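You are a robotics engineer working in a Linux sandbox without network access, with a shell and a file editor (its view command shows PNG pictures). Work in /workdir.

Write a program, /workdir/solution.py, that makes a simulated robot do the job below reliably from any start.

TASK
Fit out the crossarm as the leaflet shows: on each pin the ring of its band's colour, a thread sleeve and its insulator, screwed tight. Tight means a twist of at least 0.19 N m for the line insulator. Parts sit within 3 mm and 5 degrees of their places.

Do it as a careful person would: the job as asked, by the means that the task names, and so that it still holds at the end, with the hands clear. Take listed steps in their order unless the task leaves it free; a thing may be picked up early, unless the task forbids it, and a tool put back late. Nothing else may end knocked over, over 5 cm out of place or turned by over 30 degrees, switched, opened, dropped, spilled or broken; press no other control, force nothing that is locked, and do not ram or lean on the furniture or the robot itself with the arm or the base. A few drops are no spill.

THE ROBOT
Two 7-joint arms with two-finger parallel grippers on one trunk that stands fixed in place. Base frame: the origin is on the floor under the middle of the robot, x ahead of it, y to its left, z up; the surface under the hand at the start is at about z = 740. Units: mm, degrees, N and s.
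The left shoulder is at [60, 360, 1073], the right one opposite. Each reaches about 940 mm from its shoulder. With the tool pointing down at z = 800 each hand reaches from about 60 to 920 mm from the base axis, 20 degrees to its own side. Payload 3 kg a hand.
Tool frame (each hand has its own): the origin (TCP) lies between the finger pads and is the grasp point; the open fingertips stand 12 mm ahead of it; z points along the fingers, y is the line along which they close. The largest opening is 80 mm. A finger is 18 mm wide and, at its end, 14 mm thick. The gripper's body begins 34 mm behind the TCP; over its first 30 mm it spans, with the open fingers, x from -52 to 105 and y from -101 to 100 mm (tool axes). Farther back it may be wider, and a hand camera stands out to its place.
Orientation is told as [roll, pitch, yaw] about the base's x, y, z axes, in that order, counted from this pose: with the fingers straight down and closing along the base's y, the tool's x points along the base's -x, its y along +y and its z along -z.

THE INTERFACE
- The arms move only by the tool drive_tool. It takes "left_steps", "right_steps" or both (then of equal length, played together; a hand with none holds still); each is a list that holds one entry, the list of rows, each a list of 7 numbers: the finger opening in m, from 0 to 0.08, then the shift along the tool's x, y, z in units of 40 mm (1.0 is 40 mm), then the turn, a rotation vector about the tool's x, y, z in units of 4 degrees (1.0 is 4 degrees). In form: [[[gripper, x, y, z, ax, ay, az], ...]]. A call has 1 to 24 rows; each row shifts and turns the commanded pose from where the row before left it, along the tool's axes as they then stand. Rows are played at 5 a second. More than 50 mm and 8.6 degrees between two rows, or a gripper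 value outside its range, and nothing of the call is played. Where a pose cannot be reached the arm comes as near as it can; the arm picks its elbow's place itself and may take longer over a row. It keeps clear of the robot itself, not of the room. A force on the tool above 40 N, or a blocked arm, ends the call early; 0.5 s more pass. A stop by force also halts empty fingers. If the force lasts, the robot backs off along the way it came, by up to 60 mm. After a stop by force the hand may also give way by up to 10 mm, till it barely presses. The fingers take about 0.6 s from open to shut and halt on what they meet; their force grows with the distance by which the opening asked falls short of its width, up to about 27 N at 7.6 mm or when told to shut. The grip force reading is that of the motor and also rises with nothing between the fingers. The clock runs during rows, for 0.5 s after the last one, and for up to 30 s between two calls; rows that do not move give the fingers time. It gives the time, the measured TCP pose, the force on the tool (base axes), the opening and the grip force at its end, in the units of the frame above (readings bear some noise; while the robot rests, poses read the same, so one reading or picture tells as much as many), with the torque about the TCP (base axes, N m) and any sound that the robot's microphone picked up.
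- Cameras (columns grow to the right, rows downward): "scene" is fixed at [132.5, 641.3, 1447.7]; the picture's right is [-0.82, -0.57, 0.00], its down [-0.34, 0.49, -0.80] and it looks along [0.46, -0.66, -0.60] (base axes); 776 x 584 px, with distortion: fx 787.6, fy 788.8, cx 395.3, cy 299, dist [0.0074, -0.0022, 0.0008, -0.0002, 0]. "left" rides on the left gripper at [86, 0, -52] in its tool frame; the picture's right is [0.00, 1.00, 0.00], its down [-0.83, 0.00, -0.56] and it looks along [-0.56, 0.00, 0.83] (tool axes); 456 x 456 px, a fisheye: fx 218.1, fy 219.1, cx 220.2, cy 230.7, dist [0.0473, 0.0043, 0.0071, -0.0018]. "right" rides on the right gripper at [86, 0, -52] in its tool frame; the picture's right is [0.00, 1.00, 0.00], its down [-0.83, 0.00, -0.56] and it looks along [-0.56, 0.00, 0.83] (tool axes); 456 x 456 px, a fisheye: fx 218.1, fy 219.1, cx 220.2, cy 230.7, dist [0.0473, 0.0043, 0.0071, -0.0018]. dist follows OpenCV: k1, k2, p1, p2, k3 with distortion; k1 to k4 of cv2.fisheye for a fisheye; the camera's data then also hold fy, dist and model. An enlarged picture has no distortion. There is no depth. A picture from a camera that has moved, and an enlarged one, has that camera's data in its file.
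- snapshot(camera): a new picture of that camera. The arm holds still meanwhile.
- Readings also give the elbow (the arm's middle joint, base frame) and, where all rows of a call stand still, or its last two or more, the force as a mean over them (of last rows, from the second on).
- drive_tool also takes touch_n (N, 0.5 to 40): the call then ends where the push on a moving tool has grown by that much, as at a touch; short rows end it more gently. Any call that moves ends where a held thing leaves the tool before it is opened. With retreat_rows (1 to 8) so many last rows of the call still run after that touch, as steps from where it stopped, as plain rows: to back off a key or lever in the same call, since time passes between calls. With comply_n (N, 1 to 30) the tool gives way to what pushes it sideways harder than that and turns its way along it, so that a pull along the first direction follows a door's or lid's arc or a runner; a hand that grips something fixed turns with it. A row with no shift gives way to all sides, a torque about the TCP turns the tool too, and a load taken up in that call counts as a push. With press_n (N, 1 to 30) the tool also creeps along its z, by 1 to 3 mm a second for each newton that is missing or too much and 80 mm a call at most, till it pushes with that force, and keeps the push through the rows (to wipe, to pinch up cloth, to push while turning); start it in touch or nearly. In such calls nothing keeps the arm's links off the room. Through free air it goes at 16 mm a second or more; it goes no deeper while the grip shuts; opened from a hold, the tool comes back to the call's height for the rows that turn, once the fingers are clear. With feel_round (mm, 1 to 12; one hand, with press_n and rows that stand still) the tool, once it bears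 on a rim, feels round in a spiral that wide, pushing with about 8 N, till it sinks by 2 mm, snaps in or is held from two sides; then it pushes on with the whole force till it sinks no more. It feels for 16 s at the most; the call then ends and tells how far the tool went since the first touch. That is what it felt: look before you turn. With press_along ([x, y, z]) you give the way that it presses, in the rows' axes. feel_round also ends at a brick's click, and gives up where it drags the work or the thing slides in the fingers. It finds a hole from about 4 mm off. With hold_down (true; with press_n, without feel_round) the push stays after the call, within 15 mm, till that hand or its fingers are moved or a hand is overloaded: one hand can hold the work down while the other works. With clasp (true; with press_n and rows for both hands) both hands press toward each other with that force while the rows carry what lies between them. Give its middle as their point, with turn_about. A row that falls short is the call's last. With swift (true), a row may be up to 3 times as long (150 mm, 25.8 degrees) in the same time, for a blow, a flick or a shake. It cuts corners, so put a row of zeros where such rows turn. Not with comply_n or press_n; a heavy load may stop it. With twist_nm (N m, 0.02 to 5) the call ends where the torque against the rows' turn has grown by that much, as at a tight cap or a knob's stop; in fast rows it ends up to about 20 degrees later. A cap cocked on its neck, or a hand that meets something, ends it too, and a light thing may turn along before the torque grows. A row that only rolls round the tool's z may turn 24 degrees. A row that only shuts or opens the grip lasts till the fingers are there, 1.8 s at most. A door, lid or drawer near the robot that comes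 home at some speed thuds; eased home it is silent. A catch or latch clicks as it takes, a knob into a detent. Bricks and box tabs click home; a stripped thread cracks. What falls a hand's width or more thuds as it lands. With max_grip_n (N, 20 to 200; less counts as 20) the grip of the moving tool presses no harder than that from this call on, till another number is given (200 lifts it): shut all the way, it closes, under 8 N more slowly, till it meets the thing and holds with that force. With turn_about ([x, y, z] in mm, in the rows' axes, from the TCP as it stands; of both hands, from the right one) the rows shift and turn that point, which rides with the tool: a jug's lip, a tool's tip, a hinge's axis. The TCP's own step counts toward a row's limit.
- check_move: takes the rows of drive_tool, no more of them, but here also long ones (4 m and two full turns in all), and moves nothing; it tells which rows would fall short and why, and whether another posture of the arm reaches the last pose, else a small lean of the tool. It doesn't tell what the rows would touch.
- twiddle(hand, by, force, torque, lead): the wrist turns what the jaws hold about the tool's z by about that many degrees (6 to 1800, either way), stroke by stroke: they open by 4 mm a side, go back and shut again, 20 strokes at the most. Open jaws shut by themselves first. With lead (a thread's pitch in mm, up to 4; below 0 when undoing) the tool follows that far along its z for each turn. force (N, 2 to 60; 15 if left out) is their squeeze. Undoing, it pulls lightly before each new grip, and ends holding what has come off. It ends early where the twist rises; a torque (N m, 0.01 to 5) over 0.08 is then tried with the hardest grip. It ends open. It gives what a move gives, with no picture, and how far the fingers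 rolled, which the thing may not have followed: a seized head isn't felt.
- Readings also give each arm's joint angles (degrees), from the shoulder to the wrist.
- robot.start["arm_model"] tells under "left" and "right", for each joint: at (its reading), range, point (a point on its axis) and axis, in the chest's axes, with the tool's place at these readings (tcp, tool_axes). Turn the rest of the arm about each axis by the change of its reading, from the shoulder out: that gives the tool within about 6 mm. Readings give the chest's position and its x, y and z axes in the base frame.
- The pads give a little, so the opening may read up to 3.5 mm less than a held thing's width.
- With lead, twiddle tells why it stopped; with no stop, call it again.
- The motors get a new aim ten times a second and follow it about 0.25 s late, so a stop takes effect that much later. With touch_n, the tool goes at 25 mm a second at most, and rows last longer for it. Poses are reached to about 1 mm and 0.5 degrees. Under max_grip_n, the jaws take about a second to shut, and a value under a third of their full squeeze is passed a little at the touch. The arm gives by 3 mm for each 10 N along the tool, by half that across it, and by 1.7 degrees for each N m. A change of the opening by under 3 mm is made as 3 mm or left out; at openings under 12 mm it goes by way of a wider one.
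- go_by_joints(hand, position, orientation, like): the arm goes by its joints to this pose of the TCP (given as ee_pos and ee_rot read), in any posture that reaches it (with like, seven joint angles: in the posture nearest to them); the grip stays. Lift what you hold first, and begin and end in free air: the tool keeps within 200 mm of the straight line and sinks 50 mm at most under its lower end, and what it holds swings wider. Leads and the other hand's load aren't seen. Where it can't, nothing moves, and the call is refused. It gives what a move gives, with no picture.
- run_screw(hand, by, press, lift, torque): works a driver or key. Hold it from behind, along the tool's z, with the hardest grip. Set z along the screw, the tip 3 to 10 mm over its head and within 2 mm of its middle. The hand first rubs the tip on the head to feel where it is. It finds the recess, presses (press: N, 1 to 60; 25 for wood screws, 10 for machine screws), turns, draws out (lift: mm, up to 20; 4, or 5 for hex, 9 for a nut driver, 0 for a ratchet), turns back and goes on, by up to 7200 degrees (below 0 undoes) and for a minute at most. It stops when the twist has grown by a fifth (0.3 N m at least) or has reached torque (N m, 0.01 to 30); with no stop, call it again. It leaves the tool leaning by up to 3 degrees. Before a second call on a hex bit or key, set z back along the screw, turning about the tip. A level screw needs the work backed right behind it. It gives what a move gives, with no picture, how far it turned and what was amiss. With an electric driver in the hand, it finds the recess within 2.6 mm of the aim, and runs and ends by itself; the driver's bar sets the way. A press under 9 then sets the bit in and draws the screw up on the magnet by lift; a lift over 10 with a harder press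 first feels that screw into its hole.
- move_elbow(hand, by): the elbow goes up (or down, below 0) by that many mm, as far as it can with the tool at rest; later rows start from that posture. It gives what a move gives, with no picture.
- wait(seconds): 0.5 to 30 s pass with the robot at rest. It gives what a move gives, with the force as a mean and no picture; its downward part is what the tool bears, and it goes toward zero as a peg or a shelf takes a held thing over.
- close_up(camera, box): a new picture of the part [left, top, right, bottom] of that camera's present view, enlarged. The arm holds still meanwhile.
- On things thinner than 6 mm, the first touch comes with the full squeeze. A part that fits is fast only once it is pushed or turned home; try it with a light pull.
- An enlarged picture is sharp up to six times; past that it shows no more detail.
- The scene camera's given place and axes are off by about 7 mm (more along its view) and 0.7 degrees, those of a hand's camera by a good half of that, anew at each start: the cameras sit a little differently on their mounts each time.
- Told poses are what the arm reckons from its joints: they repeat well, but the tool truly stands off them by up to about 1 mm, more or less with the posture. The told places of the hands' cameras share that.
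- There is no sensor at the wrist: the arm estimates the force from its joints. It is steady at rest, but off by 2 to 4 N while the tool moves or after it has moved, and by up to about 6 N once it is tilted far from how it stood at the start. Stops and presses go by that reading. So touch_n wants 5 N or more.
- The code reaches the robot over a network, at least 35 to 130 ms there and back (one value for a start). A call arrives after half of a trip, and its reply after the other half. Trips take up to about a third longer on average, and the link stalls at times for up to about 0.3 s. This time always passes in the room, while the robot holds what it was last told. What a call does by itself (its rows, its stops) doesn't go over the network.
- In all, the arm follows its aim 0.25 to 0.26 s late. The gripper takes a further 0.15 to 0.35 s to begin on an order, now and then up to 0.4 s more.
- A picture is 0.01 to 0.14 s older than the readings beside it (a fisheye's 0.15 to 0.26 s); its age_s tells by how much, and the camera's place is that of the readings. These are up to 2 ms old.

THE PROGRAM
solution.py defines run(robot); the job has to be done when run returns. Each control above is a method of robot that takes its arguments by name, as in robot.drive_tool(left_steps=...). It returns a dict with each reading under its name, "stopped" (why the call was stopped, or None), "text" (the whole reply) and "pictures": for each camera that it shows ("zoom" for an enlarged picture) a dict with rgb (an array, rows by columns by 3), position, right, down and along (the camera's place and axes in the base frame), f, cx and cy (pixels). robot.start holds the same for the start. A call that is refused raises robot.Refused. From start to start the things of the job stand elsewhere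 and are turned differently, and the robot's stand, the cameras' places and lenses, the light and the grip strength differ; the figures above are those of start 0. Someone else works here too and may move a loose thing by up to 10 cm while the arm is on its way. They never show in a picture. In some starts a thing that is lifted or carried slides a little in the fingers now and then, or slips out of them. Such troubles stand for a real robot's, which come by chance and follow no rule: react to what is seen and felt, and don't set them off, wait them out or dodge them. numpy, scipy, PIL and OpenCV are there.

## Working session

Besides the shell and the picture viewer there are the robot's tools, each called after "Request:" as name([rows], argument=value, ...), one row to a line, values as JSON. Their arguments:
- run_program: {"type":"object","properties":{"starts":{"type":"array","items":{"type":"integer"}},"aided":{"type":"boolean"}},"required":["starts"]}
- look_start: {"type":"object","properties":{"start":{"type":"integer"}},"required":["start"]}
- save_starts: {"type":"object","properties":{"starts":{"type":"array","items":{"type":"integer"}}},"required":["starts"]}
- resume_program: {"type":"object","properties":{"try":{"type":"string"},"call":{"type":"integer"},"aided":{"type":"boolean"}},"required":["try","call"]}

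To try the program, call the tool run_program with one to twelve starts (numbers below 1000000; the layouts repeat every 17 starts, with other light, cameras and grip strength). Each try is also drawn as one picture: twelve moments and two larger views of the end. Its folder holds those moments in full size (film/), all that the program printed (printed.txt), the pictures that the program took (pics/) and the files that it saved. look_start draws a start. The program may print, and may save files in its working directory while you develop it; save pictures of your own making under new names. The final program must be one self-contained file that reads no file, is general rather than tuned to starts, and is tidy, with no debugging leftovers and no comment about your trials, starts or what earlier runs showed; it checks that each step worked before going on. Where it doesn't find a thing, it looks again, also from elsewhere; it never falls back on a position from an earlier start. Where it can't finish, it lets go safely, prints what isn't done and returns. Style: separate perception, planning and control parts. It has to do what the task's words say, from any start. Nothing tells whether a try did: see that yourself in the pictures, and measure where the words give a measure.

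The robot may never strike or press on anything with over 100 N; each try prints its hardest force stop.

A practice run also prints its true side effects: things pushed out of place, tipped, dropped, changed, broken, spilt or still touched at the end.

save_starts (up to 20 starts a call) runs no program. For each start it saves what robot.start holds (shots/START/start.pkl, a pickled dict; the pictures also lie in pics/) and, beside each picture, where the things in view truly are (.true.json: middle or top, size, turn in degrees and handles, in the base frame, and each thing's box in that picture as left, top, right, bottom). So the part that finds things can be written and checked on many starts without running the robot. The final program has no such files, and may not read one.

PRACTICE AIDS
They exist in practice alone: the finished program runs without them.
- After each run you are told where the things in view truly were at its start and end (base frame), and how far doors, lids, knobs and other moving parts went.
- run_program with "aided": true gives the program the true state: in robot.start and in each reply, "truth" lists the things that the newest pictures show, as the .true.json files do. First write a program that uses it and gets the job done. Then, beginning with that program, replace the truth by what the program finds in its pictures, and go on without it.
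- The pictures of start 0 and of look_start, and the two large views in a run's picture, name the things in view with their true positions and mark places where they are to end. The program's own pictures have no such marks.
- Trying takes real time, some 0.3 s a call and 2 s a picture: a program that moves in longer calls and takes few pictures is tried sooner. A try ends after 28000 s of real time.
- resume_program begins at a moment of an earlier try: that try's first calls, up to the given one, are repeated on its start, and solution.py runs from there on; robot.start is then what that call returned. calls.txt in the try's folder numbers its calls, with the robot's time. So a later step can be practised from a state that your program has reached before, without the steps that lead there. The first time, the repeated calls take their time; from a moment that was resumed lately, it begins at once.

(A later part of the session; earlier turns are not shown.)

```bash
cd /workdir/runs; cat 017_start*/debug.txt | grep 'held H1' | cut -d' ' -f4- | sort -n | awk 'NR<=16' ; echo; cat 017_start*/debug.txt | grep 'held H1' | python3 -c "
import sys,re,numpy as np
for l in sys.stdin:
    v=re.findall(r'\[([^\]]*)\]',l); d=np.array(v[1].split(),float); t=np.array(v[2].split(','),float)
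    if abs(d).max()>1.5 or abs(t).max()>1.5 or not l.strip().endswith('/0'): print(l.strip())
"; echo; grep -h twiddle 017_start*/debug.txt | cut -d' ' -f5- | cut -c1-130
```

```text
0.22 [-0.08  0.02 -7.74] T:[0.0, 0.2, 7.4]/0
0.23 [ 0.1  -0.06 -8.6 ] T:[0.5, 0.0, 8.2]/0
0.29 [-0.11  0.03 -5.57] T:[-0.6, -0.5, 5.7]/0
0.32 [-0.12  0.05  3.59] T:[-0.5, 0.4, -4.1]/0
0.33 [0.25 0.15 1.31] T:[-0.5, -0.7, -1.7]/0
0.37 [ 0.16 -0.03  3.66] T:[-0.8, -0.1, -4.1]/0
0.37 [-0.33 -0.19  3.8 ] T:[0.1, -0.0, -3.2]/1
0.38 [-0.1   0.09  3.42] T:[0.1, -0.4, -3.2]/0
0.39 [-0.06  0.14 -0.33] T:[0.5, 0.3, 0.0]/0
0.4 [ 0.31 -0.18 -5.28] T:[-0.6, -0.5, 4.6]/0
0.4 [-0.02  0.09 -2.29] T:[-0.2, -0.2, 1.7]/0
0.4 [-0.04 -0.11 -0.84] T:[0.2, 0.2, -2.2]/0
0.41 [ 0.03 -0.02  3.28] T:[0.2, 0.2, -3.5]/0
0.41 [-0.15 -0.15 -1.51] T:[0.4, 0.8, 1.1]/0
0.43 [ 0.07  0.08 -1.86] T:[-0.4, 0.1, 0.7]/0
0.43 [ 0.15 -0.    0.12] T:[-0.8, -0.5, -0.5]/0

[164] held H1 0.29 [-0.11  0.03 -5.57] T:[-0.6, -0.5, 5.7]/0
[170] held H1 0.79 [-0.07  0.03  0.17] T:[0.7, 1.1, -0.7]/9
[180] held H1 0.78 [ 0.17 -0.02  0.53] T:[0.7, 1.9, -0.6]/6
[215] held H1 0.44 [-0.02 -0.11 -2.19] T:[-0.5, 0.1, 2.1]/0
[248] held H1 0.38 [-0.1   0.09  3.42] T:[0.1, -0.4, -3.2]/0
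[215] held H1 0.5 [-0.13 -0.29  2.36] T:[-0.1, 0.5, -2.0]/0
[242] held H1 0.37 [ 0.16 -0.03  3.66] T:[-0.8, -0.1, -4.1]/0
[244] held H1 0.66 [ 0.33  0.17 -0.58] T:[-1.3, 1.8, 2.0]/0
[66] held H1 1.0 [ 0.79  0.67 -1.59] T:[-0.4, 0.3, 1.6]/0
[192] held H1 0.23 [ 0.1  -0.06 -8.6 ] T:[0.5, 0.0, 8.2]/0
[210] held H1 0.49 [ 0.06 -0.08 -1.59] T:[-0.2, -0.1, 2.0]/0
[241] held H1 0.32 [-0.12  0.05  3.59] T:[-0.5, 0.4, -4.1]/0
[243] held H1 0.71 [ 0.05  0.01 -0.31] T:[-0.3, 2.7, 4.2]/10
[274] held H1 0.4 [-0.02  0.09 -2.29] T:[-0.2, -0.2, 1.7]/0
[299] held H1 1.0 [-0.57 -0.13 -0.76] T:[-0.3, 0.2, 1.6]/0
[314] held H1 0.49 [-0.16  0.29  1.62] T:[0.2, -0.2, -1.4]/0
[165] held H1 0.22 [-0.08  0.02 -7.74] T:[0.0, 0.2, 7.4]/0
[167] held H1 0.5 [-0.16  0.04  0.68] T:[0.2, 1.3, -0.3]/11
[199] held H1 0.33 [0.25 0.15 1.31] T:[-0.5, -0.7, -1.7]/0
[201] held H1 0.69 [-0.19 -0.15 -0.14] T:[-1.5, 1.7, 1.5]/0
[173] held H1 0.92 [-0.72 -0.17 -0.43] T:[0.5, 0.4, -0.1]/1
[192] held H1 0.41 [ 0.03 -0.02  3.28] T:[0.2, 0.2, -3.5]/0
[194] held H1 0.4 [-0.04 -0.11 -0.84] T:[0.2, 0.2, -2.2]/0
[196] held H1 0.64 [ 0.07  0.08 -0.22] T:[-0.8, 2.6, 1.9]/0
[220] held H1 0.41 [-0.15 -0.15 -1.51] T:[0.4, 0.8, 1.1]/0
[249] held H1 0.43 [ 0.07  0.08 -1.86] T:[-0.4, 0.1, 0.7]/0
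[164] held H1 0.4 [ 0.31 -0.18 -5.28] T:[-0.6, -0.5, 4.6]/0
[166] held H1 0.43 [ 0.43 -0.24  0.14] T:[-1.0, 0.5, 4.4]/0
[205] held H1 0.37 [-0.33 -0.19  3.8 ] T:[0.1, -0.0, -3.2]/1

'fingers rolled: 1050.0', 'strokes: 7'] [569.8 269.9 890.6]
'fingers rolled: 21.0', 'strokes: 2', 'stopped: the twist at the wrist rose to the torque asked for'] [570.  270.1 890.5]
'fingers rolled: 1070.0', 'strokes: 7'] [570.3  69.8 891.2]
'fingers rolled: 1.0', 'strokes: 2', 'stopped: the twist at the wrist rose to the torque asked for'] [570.2  69.9 891.3]
'fingers rolled: 1070.0', 'strokes: 7'] [ 570.  -130.2  889.7]
'fingers rolled: 1.0', 'strokes: 2', 'stopped: the twist at the wrist rose to the torque asked for'] [ 570.  -130.2  889.5]
'fingers rolled: 1040.0', 'strokes: 7'] [ 569.8 -330.8  890.8]
'fingers rolled: 31.0', 'strokes: 2', 'stopped: the twist at the wrist rose to the torque asked for'] [ 570.2 -331.   890. ]
'fingers rolled: 1050.0', 'strokes: 7'] [570.5 419.5 889.7]
'fingers rolled: 21.0', 'strokes: 2', 'stopped: the twist at the wrist rose to the torque asked for'] [570.2 419.7 889.1]
'fingers rolled: 1080.0', 'strokes: 7'] [571.  219.7 889.5]
'fingers rolled: 1.0', 'strokes: 2', 'stopped: the twist at the wrist rose to the torque asked for'] [570.3 219.3 889.7]
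'fingers rolled: 1070.0', 'strokes: 7'] [570.1  20.1 889.6]
'fingers rolled: 1.0', 'strokes: 2', 'stopped: the twist at the wrist rose to the torque asked for'] [570.3  19.9 889.8]
'fingers rolled: 1032.0', 'strokes: 8', 'stopped: the twist at the wrist rose to the torque asked for'] [619.6 320.  890.7]
'fingers rolled: 1050.0', 'strokes: 7'] [620.4 119.2 901.4]
'fingers rolled: 900.0', 'strokes: 6'] [621.2 119.6 901.7]
'fingers rolled: 900.0', 'strokes: 6'] [619.5 118.4 901.8]
'fingers rolled: 1080.0', 'strokes: 7'] [620.  -80.  890.6]
'fingers rolled: 1.0', 'strokes: 2', 'stopped: the twist at the wrist rose to the torque asked for'] [620.2 -79.8 891.1]
'fingers rolled: 1080.0', 'strokes: 7'] [ 619.2 -280.1  902.7]
'fingers rolled: 900.0', 'strokes: 6'] [ 619.  -280.3  902.9]
'fingers rolled: 900.0', 'strokes: 6'] [ 618.4 -279.6  903.3]
'fingers rolled: 1050.0', 'strokes: 7'] [569.3 370.4 902. ]
'fingers rolled: 900.0', 'strokes: 6'] [570.5 369.1 902.6]
'fingers rolled: 900.0', 'strokes: 6'] [570.7 370.2 901.6]
'fingers rolled: 1030.0', 'strokes: 7'] [569.6 170.4 890.3]
'fingers rolled: 41.0', 'strokes: 2', 'stopped: the twist at the wrist rose to the torque asked for'] [569.4 170.3 889.6]
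'fingers rolled: 1050.0', 'strokes: 7'] [569.8 -29.7 890.1]
'fingers rolled: 40.0', 'strokes: 3', 'stopped: the twist at the wrist rose to the torque asked for'] [569.6 -30.1 889.8]
'fingers rolled: 1080.0', 'strokes: 7'] [ 570.  -230.1  888.6]
'fingers rolled: 1.0', 'strokes: 2', 'stopped: the twist at the wrist rose to the torque asked for'] [ 570.  -230.4  888.5]
'fingers rolled: 1050.0', 'strokes: 7'] [619.8 419.4 891.8]
'fingers rolled: 11.0', 'strokes: 2', 'stopped: the twist at the wrist rose to the torque asked for'] [620.1 419.2 891.6]
'fingers rolled: 1080.0', 'strokes: 7'] [619.9 219.2 892. ]
'fingers rolled: 1.0', 'strokes: 2', 'stopped: the twist at the wrist rose to the torque asked for'] [619.7 219.5 891.8]
'fingers rolled: 1070.0', 'strokes: 7'] [620.4  19.6 889.6]
'fingers rolled: 1.0', 'strokes: 2', 'stopped: the twist at the wrist rose to the torque asked for'] [620.4  19.6 889.3]
'fingers rolled: 1060.0', 'strokes: 7'] [ 619.2 -180.3  890.8]
'fingers rolled: 11.0', 'strokes: 2', 'stopped: the twist at the wrist rose to the torque asked for'] [ 619.1 -180.1  890.3]
'fingers rolled: 1070.0', 'strokes: 7'] [669.6 170.  889.8]
'fingers rolled: 1.0', 'strokes: 2', 'stopped: the twist at the wrist rose to the torque asked for'] [669.9 169.6 889.5]
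'fingers rolled: 1070.0', 'strokes: 7'] [670.1 -30.3 890.2]
'fingers rolled: 1.0', 'strokes: 2', 'stopped: the twist at the wrist rose to the torque asked for'] [670.  -30.2 890.7]
'fingers rolled: 1032.0', 'strokes: 8', 'stopped: the twist at the wrist rose to the torque asked for'] [ 670.5 -231.1  889. ]
'fingers rolled: 1080.0', 'strokes: 7'] [ 669.8 -430.3  890.5]
'fingers rolled: 1.0', 'strokes: 2', 'stopped: the twist at the wrist rose to the torque asked for'] [ 669.5 -430.5  890.8]
```

```bash
cd /workdir/runs; grep -h 'examine' 017_start*/debug.txt | python3 -c "
import sys,re,numpy as np
for l in sys.stdin:
    v=re.findall(r'\[([^\]]*)\]',l); t=np.array(v[-1].split(','),float); q=float(l.split(' T:')[0].split()[-1])
    if q<0.75 or abs(t).max()>1.5 or 'examine2' in l: print(l.strip())
"; echo; for k in ring sleeve insulator; do grep -h "on pin $k" 017_start*/debug.txt | awk '{printf "%s ", $5}'; echo; done; grep -h 'ring step' 017_start*/debug.txt | awk '{printf "%s ", $4}'; echo; grep -h 'on pin q' 017_start*/debug.txt | awk '{printf "%s ", $5}'; echo; grep -h -B1 felt 017_start*/debug.txt | grep -v '^--' | cut -d' ' -f2- | cut -c1-50; grep -h -B3 -A3 'did not get' 017_start1/debug.txt
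```

```text
[295] examine white [-0.51  0.33  0.  ] [690.51 190.59 782.5 ] 0.73 T:[-0.5, -0.6, -0.5]/0
[202] examine orange [10.11  3.11  0.  ] [740.64 147.15 755.5 ] 0.31 T:[2.4, 3.8, -4.5]/90
[204] examine2 [743.83 150.83 750.4 ] [-0.39  0.92  0.  ] 0.67 T:[-0.8, 0.2, 0.6]/90
[119] examine orange [1.45 0.3  0.  ] [765.33 286.01 755.5 ] 1.0 T:[1.7, 2.0, -0.5]/0
[68] examine green [0.4  0.29 0.  ] [813.52  23.66 748.  ] 0.73 T:[1.5, 0.3, 0.0]/0
[86] examine red [-1.41  0.4   0.  ] [549.49 -78.22 748.  ] 0.74 T:[-0.5, -0.8, 0.0]/0

4.25 12.5 8.25 11.5 5.0 9.75 2.75 None 10.0 2.5 13.0 1.75 11.75 4.0 11.5 3.5 8.75 6.0 11.5 1.75 10.0 2.75 None 12.75 9.5 11.75 
-0.78 -0.48 1.59 -0.53 0.29 0.19 0.26 -0.37 0.24 -0.27 -0.44 0.28 0.42 0.99 -0.34 -0.11 0.07 -0.18 0.36 -0.86 0.41 -1.18 0.64 
9.77 -0.9 10.56 -1.18 10.15 -1.57 10.89 -0.82 10.37 -1.32 10.47 -1.31 10.27 -1.62 10.05 -2.05 -1.22 -2.0 10.37 -2.71 -0.86 -0.09 -2.07 -2.26 10.6 -1.02 10.66 -1.17 11.17 -0.83 10.6 -1.22 10.1 -1.37 10.37 -0.63 11.6 -0.35 10.62 -0.34 11.69 -0.39 12.3 -0.79 12.42 0.42 
0.68 0.62 0.55 0.72 0.76 0.67 0.66 0.5 0.77 0.59 0.64 0.72 0.73 0.92 0.59 0.8 0.69 0.66 0.63 0.68 0.58 0.7 0.48 0.75 0.55 0.72 
0.99 1.0 1.0 1.0 0.95 0.97 0.92 0.92 0.98 0.97 0.83 0.86 1.0 1.0 0.99 0.97 0.94 0.98 0.97 0.92 0.93 1.0 1.0 1.0 1.0 0.97 0.97 0.94 0.97 0.98 0.97 0.81 0.7 0.98 1.0 1.0 1.0 0.93 0.96 0.92 0.89 0.97 0.96 0.85 0.81 1.0 1.0 1.0 1.0 0.94 0.89 0.95 0.93 0.93 0.94 0.92 1.0 0.99 0.98 0.8 1.0 0.84 0.88 0.9 0.94 0.98 0.84 0.78 0.82 
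lowered sleeve True [ 0.43  0.79 17.03] [2.  1.7 0
felt sleeve [-0.02 -0.05 15.02] [ 0.2  1.8 -0.6]
lowered sleeve True [-0.02 -0.26 15.49] [2.  1.8 0
felt sleeve [-0.23 -1.33  9.89] [0.2 1.4 0.7]
lowered sleeve True [-0.06 -1.42 12.22] [ 1.  -0.1
felt sleeve [-0.34 -2.34  1.02] [ 1.7  1.7 -0.1]
lowered sleeve True [ 0.2   0.23 24.8 ] [ 2.2  1.8
felt sleeve [-0.4  -0.37 -0.1 ] [ 3.9  1.7 -0.4]
lowered sleeve True [ 0.24 -0.34 25.4 ] [ 0.2 -0.1
felt sleeve [-1.08 -0.22  0.1 ] [ 0.8  0.7 -0.3]
lowered insulator True [ 0.07 -0.48  4.42] [ 0.3 -
felt insulator [0.28 0.21 4.12] [ 0.4  0.1 -1.9]
lowered sleeve True [ 0.17  0.81 18.57] [ 0.1  1.9
felt sleeve [-1.17 -3.4   0.07] [ 0.6  1.5 -0.4]
lowered sleeve True [-0.   -0.1  25.27] [ 0.  -0.3
felt sleeve [-0.19  0.75 -0.24] [ 0.7 -2.6 -0.2]
lowered sleeve True [ 0.16 -0.21 24.89] [-1.1 -2.3
felt sleeve [-0.02  0.44  0.39] [ 2.2 -4.   1.3]
lowered insulator True [-0.06  0.9  11.77] [-1.5 -
felt insulator [1.78 0.9  1.15] [-0.4 -0.5 -0.8]
lowered insulator True [-0.15 -0.77  3.17] [-0.6 -
felt insulator [-2.82 -2.39  2.78] [ 0.2 -1.7 -1. 
[76] on pin ring 5.0 T:[-0.2, 0.1, 0.0]/0
[79] examine green [ 0.14 -0.04  0.  ] [616.2  105.29 748.  ] 0.98 T:[-0.2, -0.3, 0.0]/0
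[83] pick left green 4.11 0.0 [ 0.21 -0.49 -0.48] 10 T:[43.8, -48.3, 0.0]/0
[83] TROUBLE green ring the fingers did not get the ring
[87] TROUBLE green ring the green ring is no longer where it was
[91] examine green [-0.39 -0.61  0.  ] [660.04  56.58 748.  ] 0.94 T:[-0.0, 0.4, 0.0]/0
[95] pick left green 1.09 35.0 [0.06 0.32 0.9 ] 0 T:[-0.0, 0.4, 0.0]/0
```

```bash
cd /workdir/dev; wc -l src/*; cat build.sh; cat src/a_model.py
```

```text
  241 src/a_model.py
  254 src/b_view.py
  128 src/c_edges.py
  147 src/c_parts.py
  289 src/d_plan.py
  209 src/e_control.py
  302 src/f_job.py
 1570 total
#!/bin/bash
# build.sh [final | experiment.py]
cd /workdir/dev
if [ "$1" = final ]; then cat src/*.py | grep -v '^ *DBG(' > ../solution.py
else cat src/*.py $1 wrap.py > ../solution.py; fi
python3 -m py_compile ../solution.py && rm -rf ../__pycache__
"""Fit out the crossarm: a ring, a thread sleeve and an insulator on each pin.

Parts of this file: the job's model, perception, planning, control, the job.
Units are mm, degrees, N and N m; places are in the base frame.
"""
import itertools
from dataclasses import dataclass, field, replace
from functools import cached_property, lru_cache

import cv2
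import numpy as np
from scipy.optimize import least_squares
from scipy.spatial.transform import Rotation

# ============================================================================
# Model: what the leaflet asks for, and the shapes of the things and the hand
# ============================================================================

HANDS = ("left", "right")
BAND_COLOURS = ("yellow", "green", "red", "blue")
INSULATOR_FOR = {"yellow": "brown", "green": "brown", "red": "brown", "blue": "white"}
KIND_OF = {**dict.fromkeys(BAND_COLOURS, "ring"), "orange": "sleeve",
           "brown": "insulator", "white": "insulator"}
STEPS = ("ring", "sleeve", "insulator")

UP = np.array([0.0, 0.0, 1.0])
TABLE_Z = 740.0
BAR_BOTTOM, BAR_TOP, NUT_TOP, PIN_STEP, PIN_TOP = TABLE_Z + np.array([12, 52, 58, 109, 140.0])
BAR_HALF_WIDTH, BAND_HALF_LENGTH, BAR_OVERHANG, PIN_SPACING = 20.0, 34.0, 45.0, 200.0
LEAFLET_HALF_WIDTH, LEAFLET_LEAN, LEAFLET_HEIGHT, LEAFLET_DEPTH = 210.0, 125.0, 265.0, 193.0

# Round parts as convex pieces, each a list of (radius, height over the foot).
PROFILE = {
    "ring": [[(17, 0), (18, 1), (18, 15), (17, 16)]],
    "sleeve": [[(10, 0), (10.4, 1), (10.4, 27), (9, 31)]],
    "insulator": [[(39, 0), (40, 2), (39.5, 15), (33, 34), (20, 46)],
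                  [(20, 46), (20, 55)],
                  [(20, 55), (25, 60), (25, 73), (21, 81), (11, 85)]],
}
HEIGHT = {"ring": 16.0, "sleeve": 31.0, "insulator": 85.0}
RADIUS = {"ring": 18.0, "sleeve": 10.5, "insulator": 40.0}
GRIP_WIDTH = {"ring": 36.0, "sleeve": 21.0, "insulator": 50.0}
SEAT_Z = {"ring": NUT_TOP, "sleeve": PIN_TOP - 28.0, "insulator": PIN_TOP - 57.0}
RESTING_TILTS = {"ring": (0, 90), "sleeve": (0, 90, 180), "insulator": (0, 104, 180)}
RING_HOLE, THREAD_PITCH, THREAD_LENGTH = 9.0, 4.0, 12.0

TOOL_DOWN = np.diag([-1.0, 1.0, -1.0])
FINGER_TIP, PALM, CAMERA_IN_TOOL = 12.0, 34.0, (86.0, 0.0, -52.0)


def unit(vector):
    return vector / np.linalg.norm(vector)


def turn(axis, degrees):
    return Rotation.from_rotvec(np.radians(degrees) * np.asarray(axis, float)).as_matrix()


def angle_between(a, b):
    return np.degrees(np.arccos(np.clip(unit(a) @ unit(b), -1, 1)))


def heading(degrees):
    return np.array([np.cos(np.radians(degrees)), np.sin(np.radians(degrees)), 0.0])


def bearing(vector):
    return np.degrees(np.arctan2(vector[1], vector[0]))


def wrap(degrees):
    return (degrees + 180.0) % 360.0 - 180.0


def at_height(point, z):
    return np.array([point[0], point[1], z], float)


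def shortest_turn(a, b):
    """The least rotation that takes direction a to direction b."""
    axis = np.cross(a, b)
    if np.linalg.norm(axis) < 1e-9:
        return np.eye(3) if a @ b > 0 else turn(unit(np.cross(a, [0.6, 0.8, 0.1])), 180)
    return turn(unit(axis), angle_between(a, b))


@dataclass(frozen=True, eq=False)
class Pose:
    """A frame: its origin, and its axes as the columns of a matrix."""
    origin: np.ndarray
    axes: np.ndarray = field(default_factory=lambda: np.eye(3))

    def apply(self, points):
        return np.asarray(points, float) @ self.axes.T + self.origin

    def local(self, points):
        return (np.asarray(points, float) - self.origin) @ self.axes

    def __matmul__(self, other):
        return Pose(self.apply(other.origin), self.axes @ other.axes)

    def inverse(self):
        return Pose(-self.origin @ self.axes, self.axes.T)

    def shifted(self, by):
        return Pose(self.origin + by, self.axes)

    def at_height(self, z):
        return Pose(at_height(self.origin, z), self.axes)

    @property
    def axis(self):
        return self.axes[:, 2]


def box_corners(low, high):
    return np.array(list(itertools.product(*zip(low, high))), float)


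def lathe(profile, sides=48):
    a = np.linspace(0, 2 * np.pi, sides, endpoint=False)
    return np.vstack([np.c_[r * np.cos(a), r * np.sin(a), np.full(sides, z)] for r, z in profile])


SHAPE = {kind: [lathe(piece) for piece in pieces] for kind, pieces in PROFILE.items()}
NUT_SHAPE = lathe([(14.5, BAR_TOP - TABLE_Z), (14.5, NUT_TOP + 1.2 - TABLE_Z)], 6) @ turn(UP, 30)
PIN_SHAPE = [lathe([(r, z - TABLE_Z) for r, z in piece]) for piece in (
    [(8, NUT_TOP), (8, PIN_STEP), (6.5, PIN_STEP + 3)],
    [(6.5, PIN_STEP + 3), (6.5, PIN_TOP - 2), (5, PIN_TOP)])]


def finger_boxes(opening):
    """The fingers as boxes (low corner, high corner) in the tool frame."""
    half = opening / 2
    one = [((-9, half, -6), (9, half + 14, FINGER_TIP)),
           ((-10, half + 5, -18), (10, half + 21, -6)),
           ((-11, half + 8, -PALM), (11, half + 27, -18))]
    return one + [((lo[0], -hi[1], lo[2]), (hi[0], -lo[1], hi[2])) for lo, hi in one]


BODY_BOXES = [((-20, -105, -85), (20, 105, -PALM)),      # palm
              ((-32, -105, -150), (32, 105, -85)),       # back of the hand
              ((-45, -45, -190), (45, 45, -105)),        # flange
              ((-53, -16, -86), (-20, 16, -44)),         # box beside the palm
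              ((72, -13, -80), (98, 13, -48)),           # camera
              ((98, -13, -80), (106, 13, -59)),
              ((20, -6, -100), (72, 6, -68))]            # camera stalk


def resting(kind, place, tilt=0.0, direction=0.0):
    """A part's pose on the table: its middle over the place, its top tilted toward the direction."""
    axes = turn(UP, direction) @ turn([0, 1, 0], tilt)
    lowest = min((piece @ axes[2]).min() for piece in SHAPE[kind])
    return Pose(at_height(place - axes[:, 2] * HEIGHT[kind] / 2, TABLE_Z - lowest), axes)


@dataclass(eq=False)
class Part:
    """A loose part. Its frame has the origin at its foot and z along its axis."""
    colour: str
    pose: Pose
    quality: float = 1.0

    @property
    def kind(self):
        return KIND_OF[self.colour]

    @property
    def middle(self):
        return self.pose.apply([0, 0, HEIGHT[self.kind] / 2])

    @property
    def upright(self):
        return angle_between(self.pose.axis, UP) < 8

    def pieces(self):
        return [self.pose.apply(piece) for piece in SHAPE[self.kind]]


@dataclass(eq=False)
class Pin:
    """A pin. Its frame lies on the table under it, with x along the crossarm."""
    colour: str
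    pose: Pose
    seen_by: dict = field(default_factory=dict)
    fitted: list = field(default_factory=list)

    def place(self, hand=None):
        """Where the pin stands as that hand reckons it."""
        return self.seen_by.get(hand, self.pose).origin

    def colour_for(self, kind):
        return {"ring": self.colour, "sleeve": "orange", "insulator": INSULATOR_FOR[self.colour]}[kind]

    def pieces(self):
        on_pin = [piece + UP * (SEAT_Z[kind] - TABLE_Z) for kind in self.fitted for piece in SHAPE[kind]]
        return [self.pose.apply(piece) for piece in [NUT_SHAPE, *PIN_SHAPE, *on_pin]]


@dataclass(eq=False)
class Bench:
    """All that is known to be on the table."""
    pins: list
    leaflet: Pose = None
    parts: list = field(default_factory=list)

    @property
    def bar(self):
        """The crossarm's frame: on the table under its middle, x along it."""
        ends = self.pins[0].pose.origin, self.pins[-1].pose.origin
        return Pose(at_height(np.mean(ends, 0), TABLE_Z), turn(UP, bearing(ends[1] - ends[0])))

    def bar_boxes(self):
        """The crossarm's tube and its two feet, in its own frame."""
        half = 1.5 * PIN_SPACING + BAR_OVERHANG
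        boxes = [((-half, -BAR_HALF_WIDTH, BAR_BOTTOM - TABLE_Z), (half, BAR_HALF_WIDTH, BAR_TOP - TABLE_Z))]
        for x in (-PIN_SPACING, PIN_SPACING):
            boxes += [((x - 24, -42, 0), (x + 24, 42, 16)), ((x - 16, -26, 0), (x + 16, 26, 42))]
        return boxes

    def fixed_pieces(self, but=None):
        pieces = [self.bar.apply(box_corners(*box)) for box in self.bar_boxes()]
        pieces += [piece for pin in self.pins if pin is not but for piece in pin.pieces()]
        if self.leaflet is not None:
            levels = np.linspace(0, 1, 23)
            for pair in zip(levels, levels[1:]):
                pieces.append(self.leaflet.apply(
                    [(x, y, share * LEAFLET_HEIGHT) for y in (-LEAFLET_HALF_WIDTH, LEAFLET_HALF_WIDTH) for share in pair
                     for x in (share * LEAFLET_LEAN, LEAFLET_DEPTH + share * (LEAFLET_LEAN - LEAFLET_DEPTH))]))
        return pieces

    def pieces(self, *but):
        """The convex pieces of all things but these pins and parts."""
        pin = next((thing for thing in but if thing in self.pins), None)
        return self.fixed_pieces(pin) + [piece for part in self.parts if part not in but for piece in part.pieces()]

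    def still_loose(self, colour):
        """How many parts of a colour are not fitted yet."""
        return sum(pin.colour_for(KIND_OF[colour]) == colour and KIND_OF[colour] not in pin.fitted for pin in self.pins)
```

```bash
cd /workdir/dev; cat src/f_job.py
```

```text
# ============================================================================
# The job
# ============================================================================

SURVEY_Z = 1100.0
SURVEY_STOPS = ((480, 380), (700, 340), (670, 80), (460, 100))
PARKING_PLACE, PARKING_POSTURE = (450, 540), (-25, -20, 0, 138, 0, 62, -25)
PIN_LOOKS = ((90, 0, 0), (0, -30, 30), (-90, 0, 0))    # yaw, step aside and rise of the tool over a pin
TOUCH_N, TIGHT_NM, TRIES = 6.0, 0.5, 8
NO_LOAD = np.zeros((0, 3))


class Job:
    def __init__(self, robot):
        self.link = Link(robot)
        self.arms = {hand: Arm(self.link, hand) for hand in HANDS}
        self.bench, self.carried = None, None

    # ---- getting about

    def go(self, arm, goal, load=NO_LOAD):
        """Travel to a pose, over whatever is in the way."""
        height = SURVEY_Z
        if self.bench is not None:
            terrain = Terrain(self.bench.fixed_pieces())
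            height = travel_height(arm.hand, arm.aim, goal, arm.width, load, terrain)
        arm.travel(goal, height)

    def park(self, arm):
        """Take an arm up and aside, and put its elbow right."""
        place = tool_pose([PARKING_PLACE[0], PARKING_PLACE[1] * SIDE[arm.hand], SURVEY_Z], 0)
        if np.linalg.norm(arm.aim.origin - place.origin) > 20:
            try:
                arm.travel(place, SURVEY_Z)
            except Trouble:
                if arm.pose.origin[2] < SURVEY_Z - 60:
                    raise
        if arm.twisted or np.linalg.norm(arm.aim.origin - place.origin) > 20:
            arm.straighten(place.origin, PARKING_POSTURE)

    def use(self, hand):
        """The arm of that hand, in a good posture and with the other one out of its way."""
        for arm in self.arms.values():
            if arm.hand != hand:
                self.park(arm)
        if self.arms[hand].twisted:
            self.park(self.arms[hand])
        return self.arms[hand]

    # ---- looking

    def survey(self, turned=0):
        """Wide views from all over the table, by hand."""
        views = {hand: [] for hand in HANDS}
        for hand in HANDS:
            arm = self.use(hand)
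            arm.set_opening(80)
            for x, y in SURVEY_STOPS:
                arm.travel(tool_pose([x, y * SIDE[hand], SURVEY_Z], -turned * SIDE[hand]), SURVEY_Z)
                views[hand].append(arm.wide_view())
        return views

    def learn_bench(self):
        """Find the crossarm and the leaflet, calibrate the cameras on the pins, and find the parts."""
        for turned in (0, 60, -45):
            views = self.survey(turned)
            pins = find_pins(views["left"] + views["right"])
            if pins:
                break
        else:
            raise Trouble("the crossarm's pins were not found")
        self.bench = Bench(pins)
        self.bench.leaflet = find_leaflet(views["left"] + views["right"], self.bench.bar)
        for hand in HANDS[::-1]:
            self.learn_pins(self.use(hand))
        for pin in pins:
            pin.pose = next(iter(pin.seen_by.values()), pin.pose)
        for hand in HANDS:
            for view in views[hand]:
                view.set_mount(self.arms[hand].mount)
                note_parts(self.bench, view)
        DBG("parts", [(p.colour, p.middle[:2].round().tolist(), round(float(p.quality), 2)) for p in self.bench.parts])

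    def learn_pins(self, arm):
        """Look closely at each pin that the arm can work at, from several sides."""
        looks = []
        for extra in (0, 35, -35):
            for number, pin in enumerate(self.bench.pins):
                above = at_height(pin.place(), PIN_TOP + 45)
                middle = middle_yaw(arm.hand, above) + extra
                if strain(arm.hand, tool_pose(at_height(above, ABOVE_PIN + 90), middle)) == np.inf:
                    continue
                for yaw, aside, rise in PIN_LOOKS[::(-1) ** number]:
                    pose = tool_pose(above + rise * UP, middle + yaw)
                    pose = pose.shifted(aside * pose.axes[:, 1])
                    if strain(arm.hand, pose) < np.inf:
                        self.go(arm, pose)
                        band = box_corners((-BAND_HALF_LENGTH, -BAR_HALF_WIDTH, BAR_TOP - TABLE_Z),
                                           (BAND_HALF_LENGTH, BAR_HALF_WIDTH, BAR_TOP - TABLE_Z))
                        points = np.vstack([pin.pose.apply(band), at_height(above, PIN_TOP + 8)])
                        looks.append((arm.close_view(points, 10), pin))
            if not looks:
                return
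            arm.mount, poses, agree = calibrate(looks, np.zeros(6))
            if agree > 0.55:
                for pin, pose in poses.items():
                    pin.seen_by[arm.hand] = pose
                return

    def search(self, colour):
        """Look all over the table, from new sides each time, till a part of that colour shows."""
        for turned in (0, 70, -45, 140):
            for views in self.survey(turned).values():
                for view in views:
                    note_parts(self.bench, view)
            if any(part.colour == colour for part in self.bench.parts):
                return
        raise Trouble(f"no {colour} {KIND_OF[colour]} was found")

    def close_look(self, arm, part):
        view = arm.close_view(np.vstack(part.pieces()), 8 + 0.3 * RADIUS[part.kind])
        return view, view.silhouette(self.bench.fixed_pieces(), grow=4)

    def examine(self, arm, part, near):
        """Go over a part and measure how it rests; it replaces the one in the bench's list."""
        poses = look_poses(arm.hand, part, near, Terrain(self.bench.pieces(part)))
        if not poses:
            raise Trouble(f"the {part.kind} is out of reach")
        self.go(arm, poses[0])
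        note_parts(self.bench, arm.wide_view())
        alike = [other for other in self.bench.parts if other.colour == part.colour]
        found = min(alike, key=lambda other: np.linalg.norm(other.middle - part.middle), default=None)
        if found is None or np.linalg.norm(found.middle - part.middle) > 60:
            raise Trouble(f"the {part.colour} {part.kind} is no longer where it was")
        self.bench.parts.remove(found)
        looks = [self.close_look(arm, found)]
        fitted = fit_resting(looks, found, [0])
        DBG("examine", part.colour, part.middle - fitted.middle, fitted.middle, fitted.quality, TRUE(fitted.middle))
        if fitted.quality < 0.6:
            eyes = [pose.apply(CAMERA_IN_TOOL) for pose in poses]
            self.go(arm, next((pose for pose, eye in zip(poses, eyes) if np.linalg.norm(eye - eyes[0]) > 110), poses[-1]))
            looks.append(self.close_look(arm, found))
            fitted = fit_resting(looks, found, RESTING_TILTS[part.kind])
            DBG("examine2", fitted.middle, fitted.pose.axis, fitted.quality, TRUE(fitted.middle))
            if fitted.quality < 0.35:
                raise Trouble(f"what looked like the {part.colour} {part.kind} is something else")
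        self.bench.parts.append(fitted)
        return fitted

    def measure_hold(self, arm, colour, hold):
        """How a held part now sits in the fingers."""
        kind = KIND_OF[colour]
        if not arm.holds(kind):
            raise Trouble(f"the {kind} is no longer in the hand")
        view = arm.close_view((arm.pose @ hold).apply(np.vstack(SHAPE[kind])), 12)
        fitted = fit_held(view, colour, hold)
        measured = view.tool.inverse() @ fitted.pose
        DBG("hold", colour, fitted.quality, measured.apply([0, 0, HEIGHT[kind] / 2]) - hold.apply([0, 0, HEIGHT[kind] / 2]), measured.axis - hold.axis, arm.width)
        return measured if fitted.quality > 0.35 else hold

    def height_on_pin(self, arm, pin, kind):
        """How high the foot of the part of that kind on a pin is; None if two looks show none."""
        place = pin.place(arm.hand)
        above = at_height(place, max(ABOVE_PIN + 30, SEAT_Z[kind] + HEIGHT[kind] + 45))
        yaw = np.clip(wrap(lean_and_yaw(arm.hand, arm.aim)[1] - middle_yaw(arm.hand, above)), -135, 135)
        for turned in (yaw, yaw - 80 * np.sign(yaw)):
            self.go(arm, tool_pose(above, middle_yaw(arm.hand, above) + turned))
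            ends = [at_height(place, z) for z in (SEAT_Z[kind], max(SEAT_Z[kind] + HEIGHT[kind] + 15, PIN_TOP))]
            height = height_on_pin(arm.close_view(np.array(ends), RADIUS[kind] + 5), pin.colour_for(kind), place)
            DBG("on pin", kind, height and height - SEAT_Z[kind], TRUE(at_height(place, SEAT_Z[kind] + HEIGHT[kind] / 2), kind))
            if height is not None:
                return height
        return None

    # ---- handling

    def pick(self, arm, part, grasp):
        arm.set_opening(OPENING[part.kind])
        self.go(arm, grasp.pose.at_height(max(ABOVE_PARTS + 20, grasp.pose.origin[2] + 40)))
        if arm.move(grasp.pose, step=5, touch=TOUCH_N + 2):
            raise Trouble(f"the hand met something on its way to the {part.kind}")
        arm.settle(grasp.pose, within=0.8)
        arm.set_opening(0)
        DBG("pick", arm.hand, part.colour, grasp.cost, arm.width, arm.pose.origin - grasp.pose.origin, round(angle_between(grasp.pose.axis, -UP)), TRUE(part.middle))
        if not arm.holds(part.kind):
            raise Trouble(f"the fingers did not get the {part.kind}")
        self.bench.parts.remove(part)
        return arm.pose.inverse() @ part.pose

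    def hover(self, arm, colour, hold, target):
        """Carry a part to the target pose, allowing for how it sits in the fingers by then."""
        self.go(arm, tool_for(hold, target), hold.apply(np.vstack(SHAPE[KIND_OF[colour]])))
        for _ in range(3):
            before, hold = hold, self.measure_hold(arm, colour, hold)
            arm.move(tool_for(hold, target), step=15)
            if np.linalg.norm(hold.origin - before.origin) < 3:
                break
        arm.settle(tool_for(hold, target))
        return hold

    def let_go(self, arm, kind):
        arm.set_opening(OPENING[kind])
        arm.move(arm.aim.at_height(max(arm.aim.origin[2] + 40, ABOVE_PIN + 30)))

    def put_on_table(self, arm, colour, hold, stop):
        kind = KIND_OF[colour]
        hold = self.hover(arm, colour, hold, stop.shifted((ABOVE_PARTS - TABLE_Z) * UP))
        arm.move(tool_for(hold, stop).shifted(-1 * UP), step=5, touch=TOUCH_N)
        self.bench.parts.append(Part(colour, stop))
        self.let_go(arm, kind)

    def put_on_pin(self, arm, pin, kind, hold):
        target, _ = way_onto_pin(arm.hand, kind, hold, pin, Terrain(self.bench.pieces(pin)))
        if target is None:
            raise Trouble(f"the {kind} can't be brought onto the pin as it is held")
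        far_enough = PIN_STEP + 6 if kind == "ring" else RELEASE_Z[kind] + 3
        for _ in range(3):
            hold = self.hover(arm, pin.colour_for(kind), hold, target.at_height(ABOVE_PIN))
            sink = ABOVE_PIN - RELEASE_Z[kind] + (0 if kind == "ring" else 4)
            touched = arm.move(arm.aim.shifted(-sink * UP), step=3, touch=TOUCH_N)
            DBG("lowered", kind, touched, (arm.pose @ hold).origin - target.origin, arm.force)
            if (arm.pose @ hold).origin[2] > far_enough:
                arm.feel_down(9)
                DBG("felt", kind, (arm.pose @ hold).origin - target.origin, arm.force)
            foot = (arm.pose @ hold).origin[2]
            if foot < far_enough + 4:
                return self.let_go(arm, kind)
            arm.move(arm.aim.shifted((ABOVE_PIN - foot) * UP), step=10)
        raise Trouble(f"the {kind} did not go onto the {pin.colour} pin")

    def screw_tight(self, arm, pin, foot_z):
        place = pin.place(arm.hand)
        grip = tool_pose(at_height(place, foot_z + GRIP_HEIGHTS["insulator"][0]), middle_yaw(arm.hand, place))
        arm.set_opening(OPENING["insulator"])
        self.go(arm, grip.shifted(45 * UP))
        if arm.move(grip, step=5, touch=TOUCH_N + 2):
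            raise Trouble("the hand met something on its way to the insulator")
        arm.settle(grip)
        for _ in range(3):
            if arm.twiddle(1080, TIGHT_NM):
                break
        self.let_go(arm, "insulator")

    def recover(self):
        """Leave both hands empty and raised; what one holds is set down where it came from."""
        for arm in self.arms.values():
            arm.lose_aim()
            if self.carried and self.carried[0] is arm and arm.holds(self.carried[1].kind):
                _, part, hold = self.carried
                self.put_on_table(arm, part.colour, hold, part.pose)
            if arm.opening == 0:
                arm.set_opening(min(arm.width + 16, 80))
            if arm.aim.origin[2] < ABOVE_PIN + 30:
                arm.move(arm.aim.at_height(ABOVE_PIN + 40))
        self.carried = None

    def fit(self, pin, kind):
        """One go at bringing a part to its pin; it may end at a stop on the table."""
        colour = pin.colour_for(kind)
        if assign(self.bench, pin, kind) is None:
            self.search(colour)
        part = assign(self.bench, pin, kind)
        grasp = plan_move(self.bench, part, pin)
        if grasp is None:
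            raise Trouble(f"there is no way to take the {colour} {kind}")
        arm = self.use(grasp.hand)
        part = self.examine(arm, part, grasp.pose)
        grasp = plan_move(self.bench, part, pin)
        if grasp is None:
            raise Trouble(f"there is no way to take the {colour} {kind}")
        if grasp.hand != arm.hand:
            arm = self.use(grasp.hand)
        hold = self.pick(arm, part, grasp)
        self.carried = arm, part, hold
        if grasp.stop is not None:
            return self.put_on_table(arm, colour, hold, grasp.stop)
        self.put_on_pin(arm, pin, kind, hold)
        height = self.height_on_pin(arm, pin, kind)
        if kind == "insulator":
            self.screw_tight(arm, pin, RELEASE_Z[kind])
            height = self.height_on_pin(arm, pin, kind)
        pin.fitted.append(kind)

    def do(self):
        self.learn_bench()
        for kind in STEPS:
            for pin in self.bench.pins:
                for _ in range(4):
                    if kind in pin.fitted or len(pin.fitted) < STEPS.index(kind):
                        break
                    try:
                        self.fit(pin, kind)
                    except Trouble as trouble:
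                        print(f"{pin.colour} pin, {kind}: {trouble}"[:90])
                        DBG("TROUBLE", pin.colour, kind, trouble)
                        self.recover()
        for arm in self.arms.values():
            self.park(arm)


def run(robot):
    Job(robot).do()
```

```bash
cd /workdir/dev; cat src/e_control.py
```

```text
# ============================================================================
# Control
# ============================================================================

class Trouble(Exception):
    """A step did not go as it should."""


class Link:
    """The connection to the robot, with its latest readings."""

    def __init__(self, robot):
        self.robot, self.readings = robot, robot.start

    def call(self, control, **arguments):
        try:
            reply = getattr(self.robot, control)(**arguments)
        except self.robot.Refused as refusal:
            raise Trouble(f"{control} was refused: {refusal}")
        if "left_ee_pos" in reply:
            self.readings = reply
        return reply


def eased(count):
    """Shares of a way, from just after 0 to 1, that start and end slowly."""
    steps = np.minimum(np.minimum(np.arange(count) + 1, count - np.arange(count)) / 3, 1)
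    return np.cumsum(steps) / steps.sum()


class Arm:
    """One arm with its gripper and camera."""
    ROWS_PER_CALL, ROW_SHIFT, ROW_TURN = 24, 45.0, 8.0

    def __init__(self, link, hand):
        self.link, self.hand = link, hand
        self.aim, self.aim_weight = self.pose, 3
        self.opening = 80.0
        picture = link.readings["pictures"][hand]
        first = View(picture, self.pose, self.width)
        self.lens, self.camera_in_tool = picture, self.pose.inverse() @ first.told
        self.mount, self.table_colour = np.zeros(6), first.table_colour

    # ---- readings

    def _read(self, name):
        return np.array(self.link.readings[f"{self.hand}_{name}"], float)

    @property
    def pose(self):
        return Pose(self._read("ee_pos"),
                    Rotation.from_euler("xyz", self._read("ee_rot"), degrees=True).as_matrix() @ TOOL_DOWN)

    @property
    def width(self):
        return float(self._read("grip_width"))

    @property
    def joints(self):
        return self._read("joint angles")

    @property
    def twisted(self):
        """Whether the elbow has wandered far from its usual place."""
        return abs(self.joints[2]) > 45

    @property
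    def force(self):
        return self._read("contact_force")

    @property
    def twist(self):
        """The torque against a clockwise turn, seen from above."""
        return float(self._read("moment")[2])

    def holds(self, kind):
        return self.opening == 0 and abs(self.width - GRIP_WIDTH[kind] + 1) < 4

    # ---- pictures

    def wide_view(self):
        picture = self.link.call("snapshot", camera=self.hand)["pictures"][self.hand]
        view = View(picture, self.pose, self.width, self.mount)
        self.table_colour = view.table_colour
        return view

    def close_view(self, points, margin):
        """An enlarged picture that shows these points with so many mm around them."""
        camera = self.pose @ self.camera_in_tool
        now = dict(self.lens, position=camera.origin, **dict(zip(("right", "down", "along"), camera.axes.T)))
        wide = View(now, mount=self.mount, table_colour=self.table_colour)
        pixels = wide.project(points)
        low, high = pixels.min(0), pixels.max(0)
        half = (high - low).max() / 2 + margin * wide.pixels_per_mm(np.mean(points, 0))
        half = np.clip(half, wide.size[0] / 12, wide.size[0] / 3)
        middle = np.clip((low + high) / 2, half, wide.size - half)
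        box = [int(edge) for edge in (*(middle - half), *(middle + half))]
        picture = self.link.call("close_up", camera=self.hand, box=box)["pictures"]["zoom"]
        return View(picture, self.pose, self.width, self.mount, self.table_colour)

    # ---- motion

    def _way(self, start, goal, roll, step, ease):
        """Poses from start to goal, each within a row's reach of the one before."""
        angles = swing(self.hand, start, goal, roll)
        change = angles[1] - angles[0]
        size = max(np.linalg.norm(goal.origin - start.origin) / step,
                   (abs(change[3]) + np.linalg.norm(change[:3])) / self.ROW_TURN)
        for count in itertools.count(max(1, int(np.ceil(size)))):
            shares = eased(count) if ease else np.arange(1, count + 1) / count
            if np.diff(shares, prepend=0).max() * size <= 1.001:
                return between(start, goal, angles, shares), roll + SIDE[self.hand] * change[3]

    def _row(self, start, goal):
        step = start.inverse() @ goal
        return [float(value) for value in (self.opening / 1000, *step.origin / 40,
                                           *Rotation.from_matrix(step.axes).as_rotvec(degrees=True) / 4)]

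    def drive(self, rows, **options):
        return self.link.call("drive_tool", **{f"{self.hand}_steps": [rows]}, **options)

    def still_rows(self, count):
        return [self._row(self.aim, self.aim)] * count

    def lose_aim(self):
        """After a call that moved the commanded pose by itself, start from the measured one."""
        self.aim, self.aim_weight = self.pose, 1

    def _track_aim(self):
        """The commanded pose isn't told, so it is averaged from the poses reached in free air."""
        shift = self.pose.origin - self.aim.origin
        roll = Rotation.from_matrix(self.pose.axes @ self.aim.axes.T).as_rotvec()
        if np.linalg.norm(shift) > 2.5 or np.degrees(np.linalg.norm(roll)) > 1.2:
            return self.lose_aim()
        self.aim_weight = min(self.aim_weight + 1, 5)
        self.aim = Pose(self.aim.origin + shift / self.aim_weight,
                        Rotation.from_rotvec(roll / self.aim_weight).as_matrix() @ self.aim.axes)

    def move(self, *goals, step=ROW_SHIFT, touch=None):
        """Go through the goals on straight lines. With touch (N), tell whether it was met."""
        way, roll = [self.aim], self.joints[6]
        for goal in goals:
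            poses, roll = self._way(way[-1], goal, roll, step, ease=touch is None)
            way += poses
        options = {} if touch is None else {"touch_n": touch}
        for first in range(0, len(way) - 1, self.ROWS_PER_CALL):
            poses = way[first:first + self.ROWS_PER_CALL + 1]
            reply = self.drive([self._row(*pair) for pair in zip(poses, poses[1:])], **options)
            if reply["stopped"]:
                self.lose_aim()
                if touch is not None and "force" in reply["stopped"]:
                    return True
                raise Trouble(f"the {self.hand} arm was stopped: {reply['stopped']}")
            self.aim = poses[-1]
        if np.linalg.norm(self.pose.origin - self.aim.origin) > 4 and "out of reach" not in reply["text"]:
            self.drive(self.still_rows(3))
        missed = np.linalg.norm(self.pose.origin - self.aim.origin)
        askew = np.degrees(Rotation.from_matrix(self.pose.axes @ self.aim.axes.T).magnitude())
        self._track_aim()
        if missed > 8 or askew > 4:
            raise Trouble(f"the {self.hand} arm fell short by {missed:.0f} mm and {askew:.0f} degrees")
        return False

    def travel(self, goal, height, step=ROW_SHIFT):
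        """Up to the height, across, and down to the goal."""
        height = max(height, goal.origin[2])
        goals = [self.aim.at_height(height)] if self.aim.origin[2] < height - 3 else []
        goals.append(goal.at_height(height))
        if height > goal.origin[2] + 1:
            goals.append(goal)
        self.move(*goals, step=step)

    def settle(self, goal, within=0.45):
        """Nudge the tool till it is measured over the goal; friction holds it back a little."""
        for _ in range(4):
            miss = at_height(goal.origin - self.pose.origin, 0)
            if np.linalg.norm(miss) < within:
                return
            self.drive([self._row(self.aim, self.aim.shifted(0.7 * miss))] + self.still_rows(1))
            self.aim = self.aim.shifted(0.7 * miss)

    def straighten(self, position, posture):
        """Go by the joints to a place in free air, pointing down, in that posture."""
        self.link.call("go_by_joints", hand=self.hand, position=[float(value) for value in position],
                       orientation=[0, 0, 0], like=list(posture))
        self.lose_aim()

    def feel_down(self, force):
        """From a touch on a rim, feel for the hole and push straight down till it sinks no more."""
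        self.drive(self.still_rows(4), press_n=force, feel_round=3.5,
                   press_along=[float(value) for value in -self.aim.axes[2]])
        self.lose_aim()

    def twiddle(self, degrees, torque):
        """Turn what lies between the fingers along its thread. Tells whether the twist ended it."""
        reply = self.link.call("twiddle", hand=self.hand, by=degrees, force=25, torque=torque,
                               lead=float(np.sign(degrees)) * THREAD_PITCH)
        DBG("twiddle", [l for l in reply["text"].split("\n") if not l.startswith(("left", "right", "chest"))], self.pose.origin)
        self.lose_aim()
        self.opening = min(self.width, 80.0)
        return "twist" in reply["text"]

    def set_opening(self, opening):
        """Open to so many mm; 0 grips."""
        if opening != self.opening:
            self.opening = float(opening)
            self.drive(self.still_rows(1))
```

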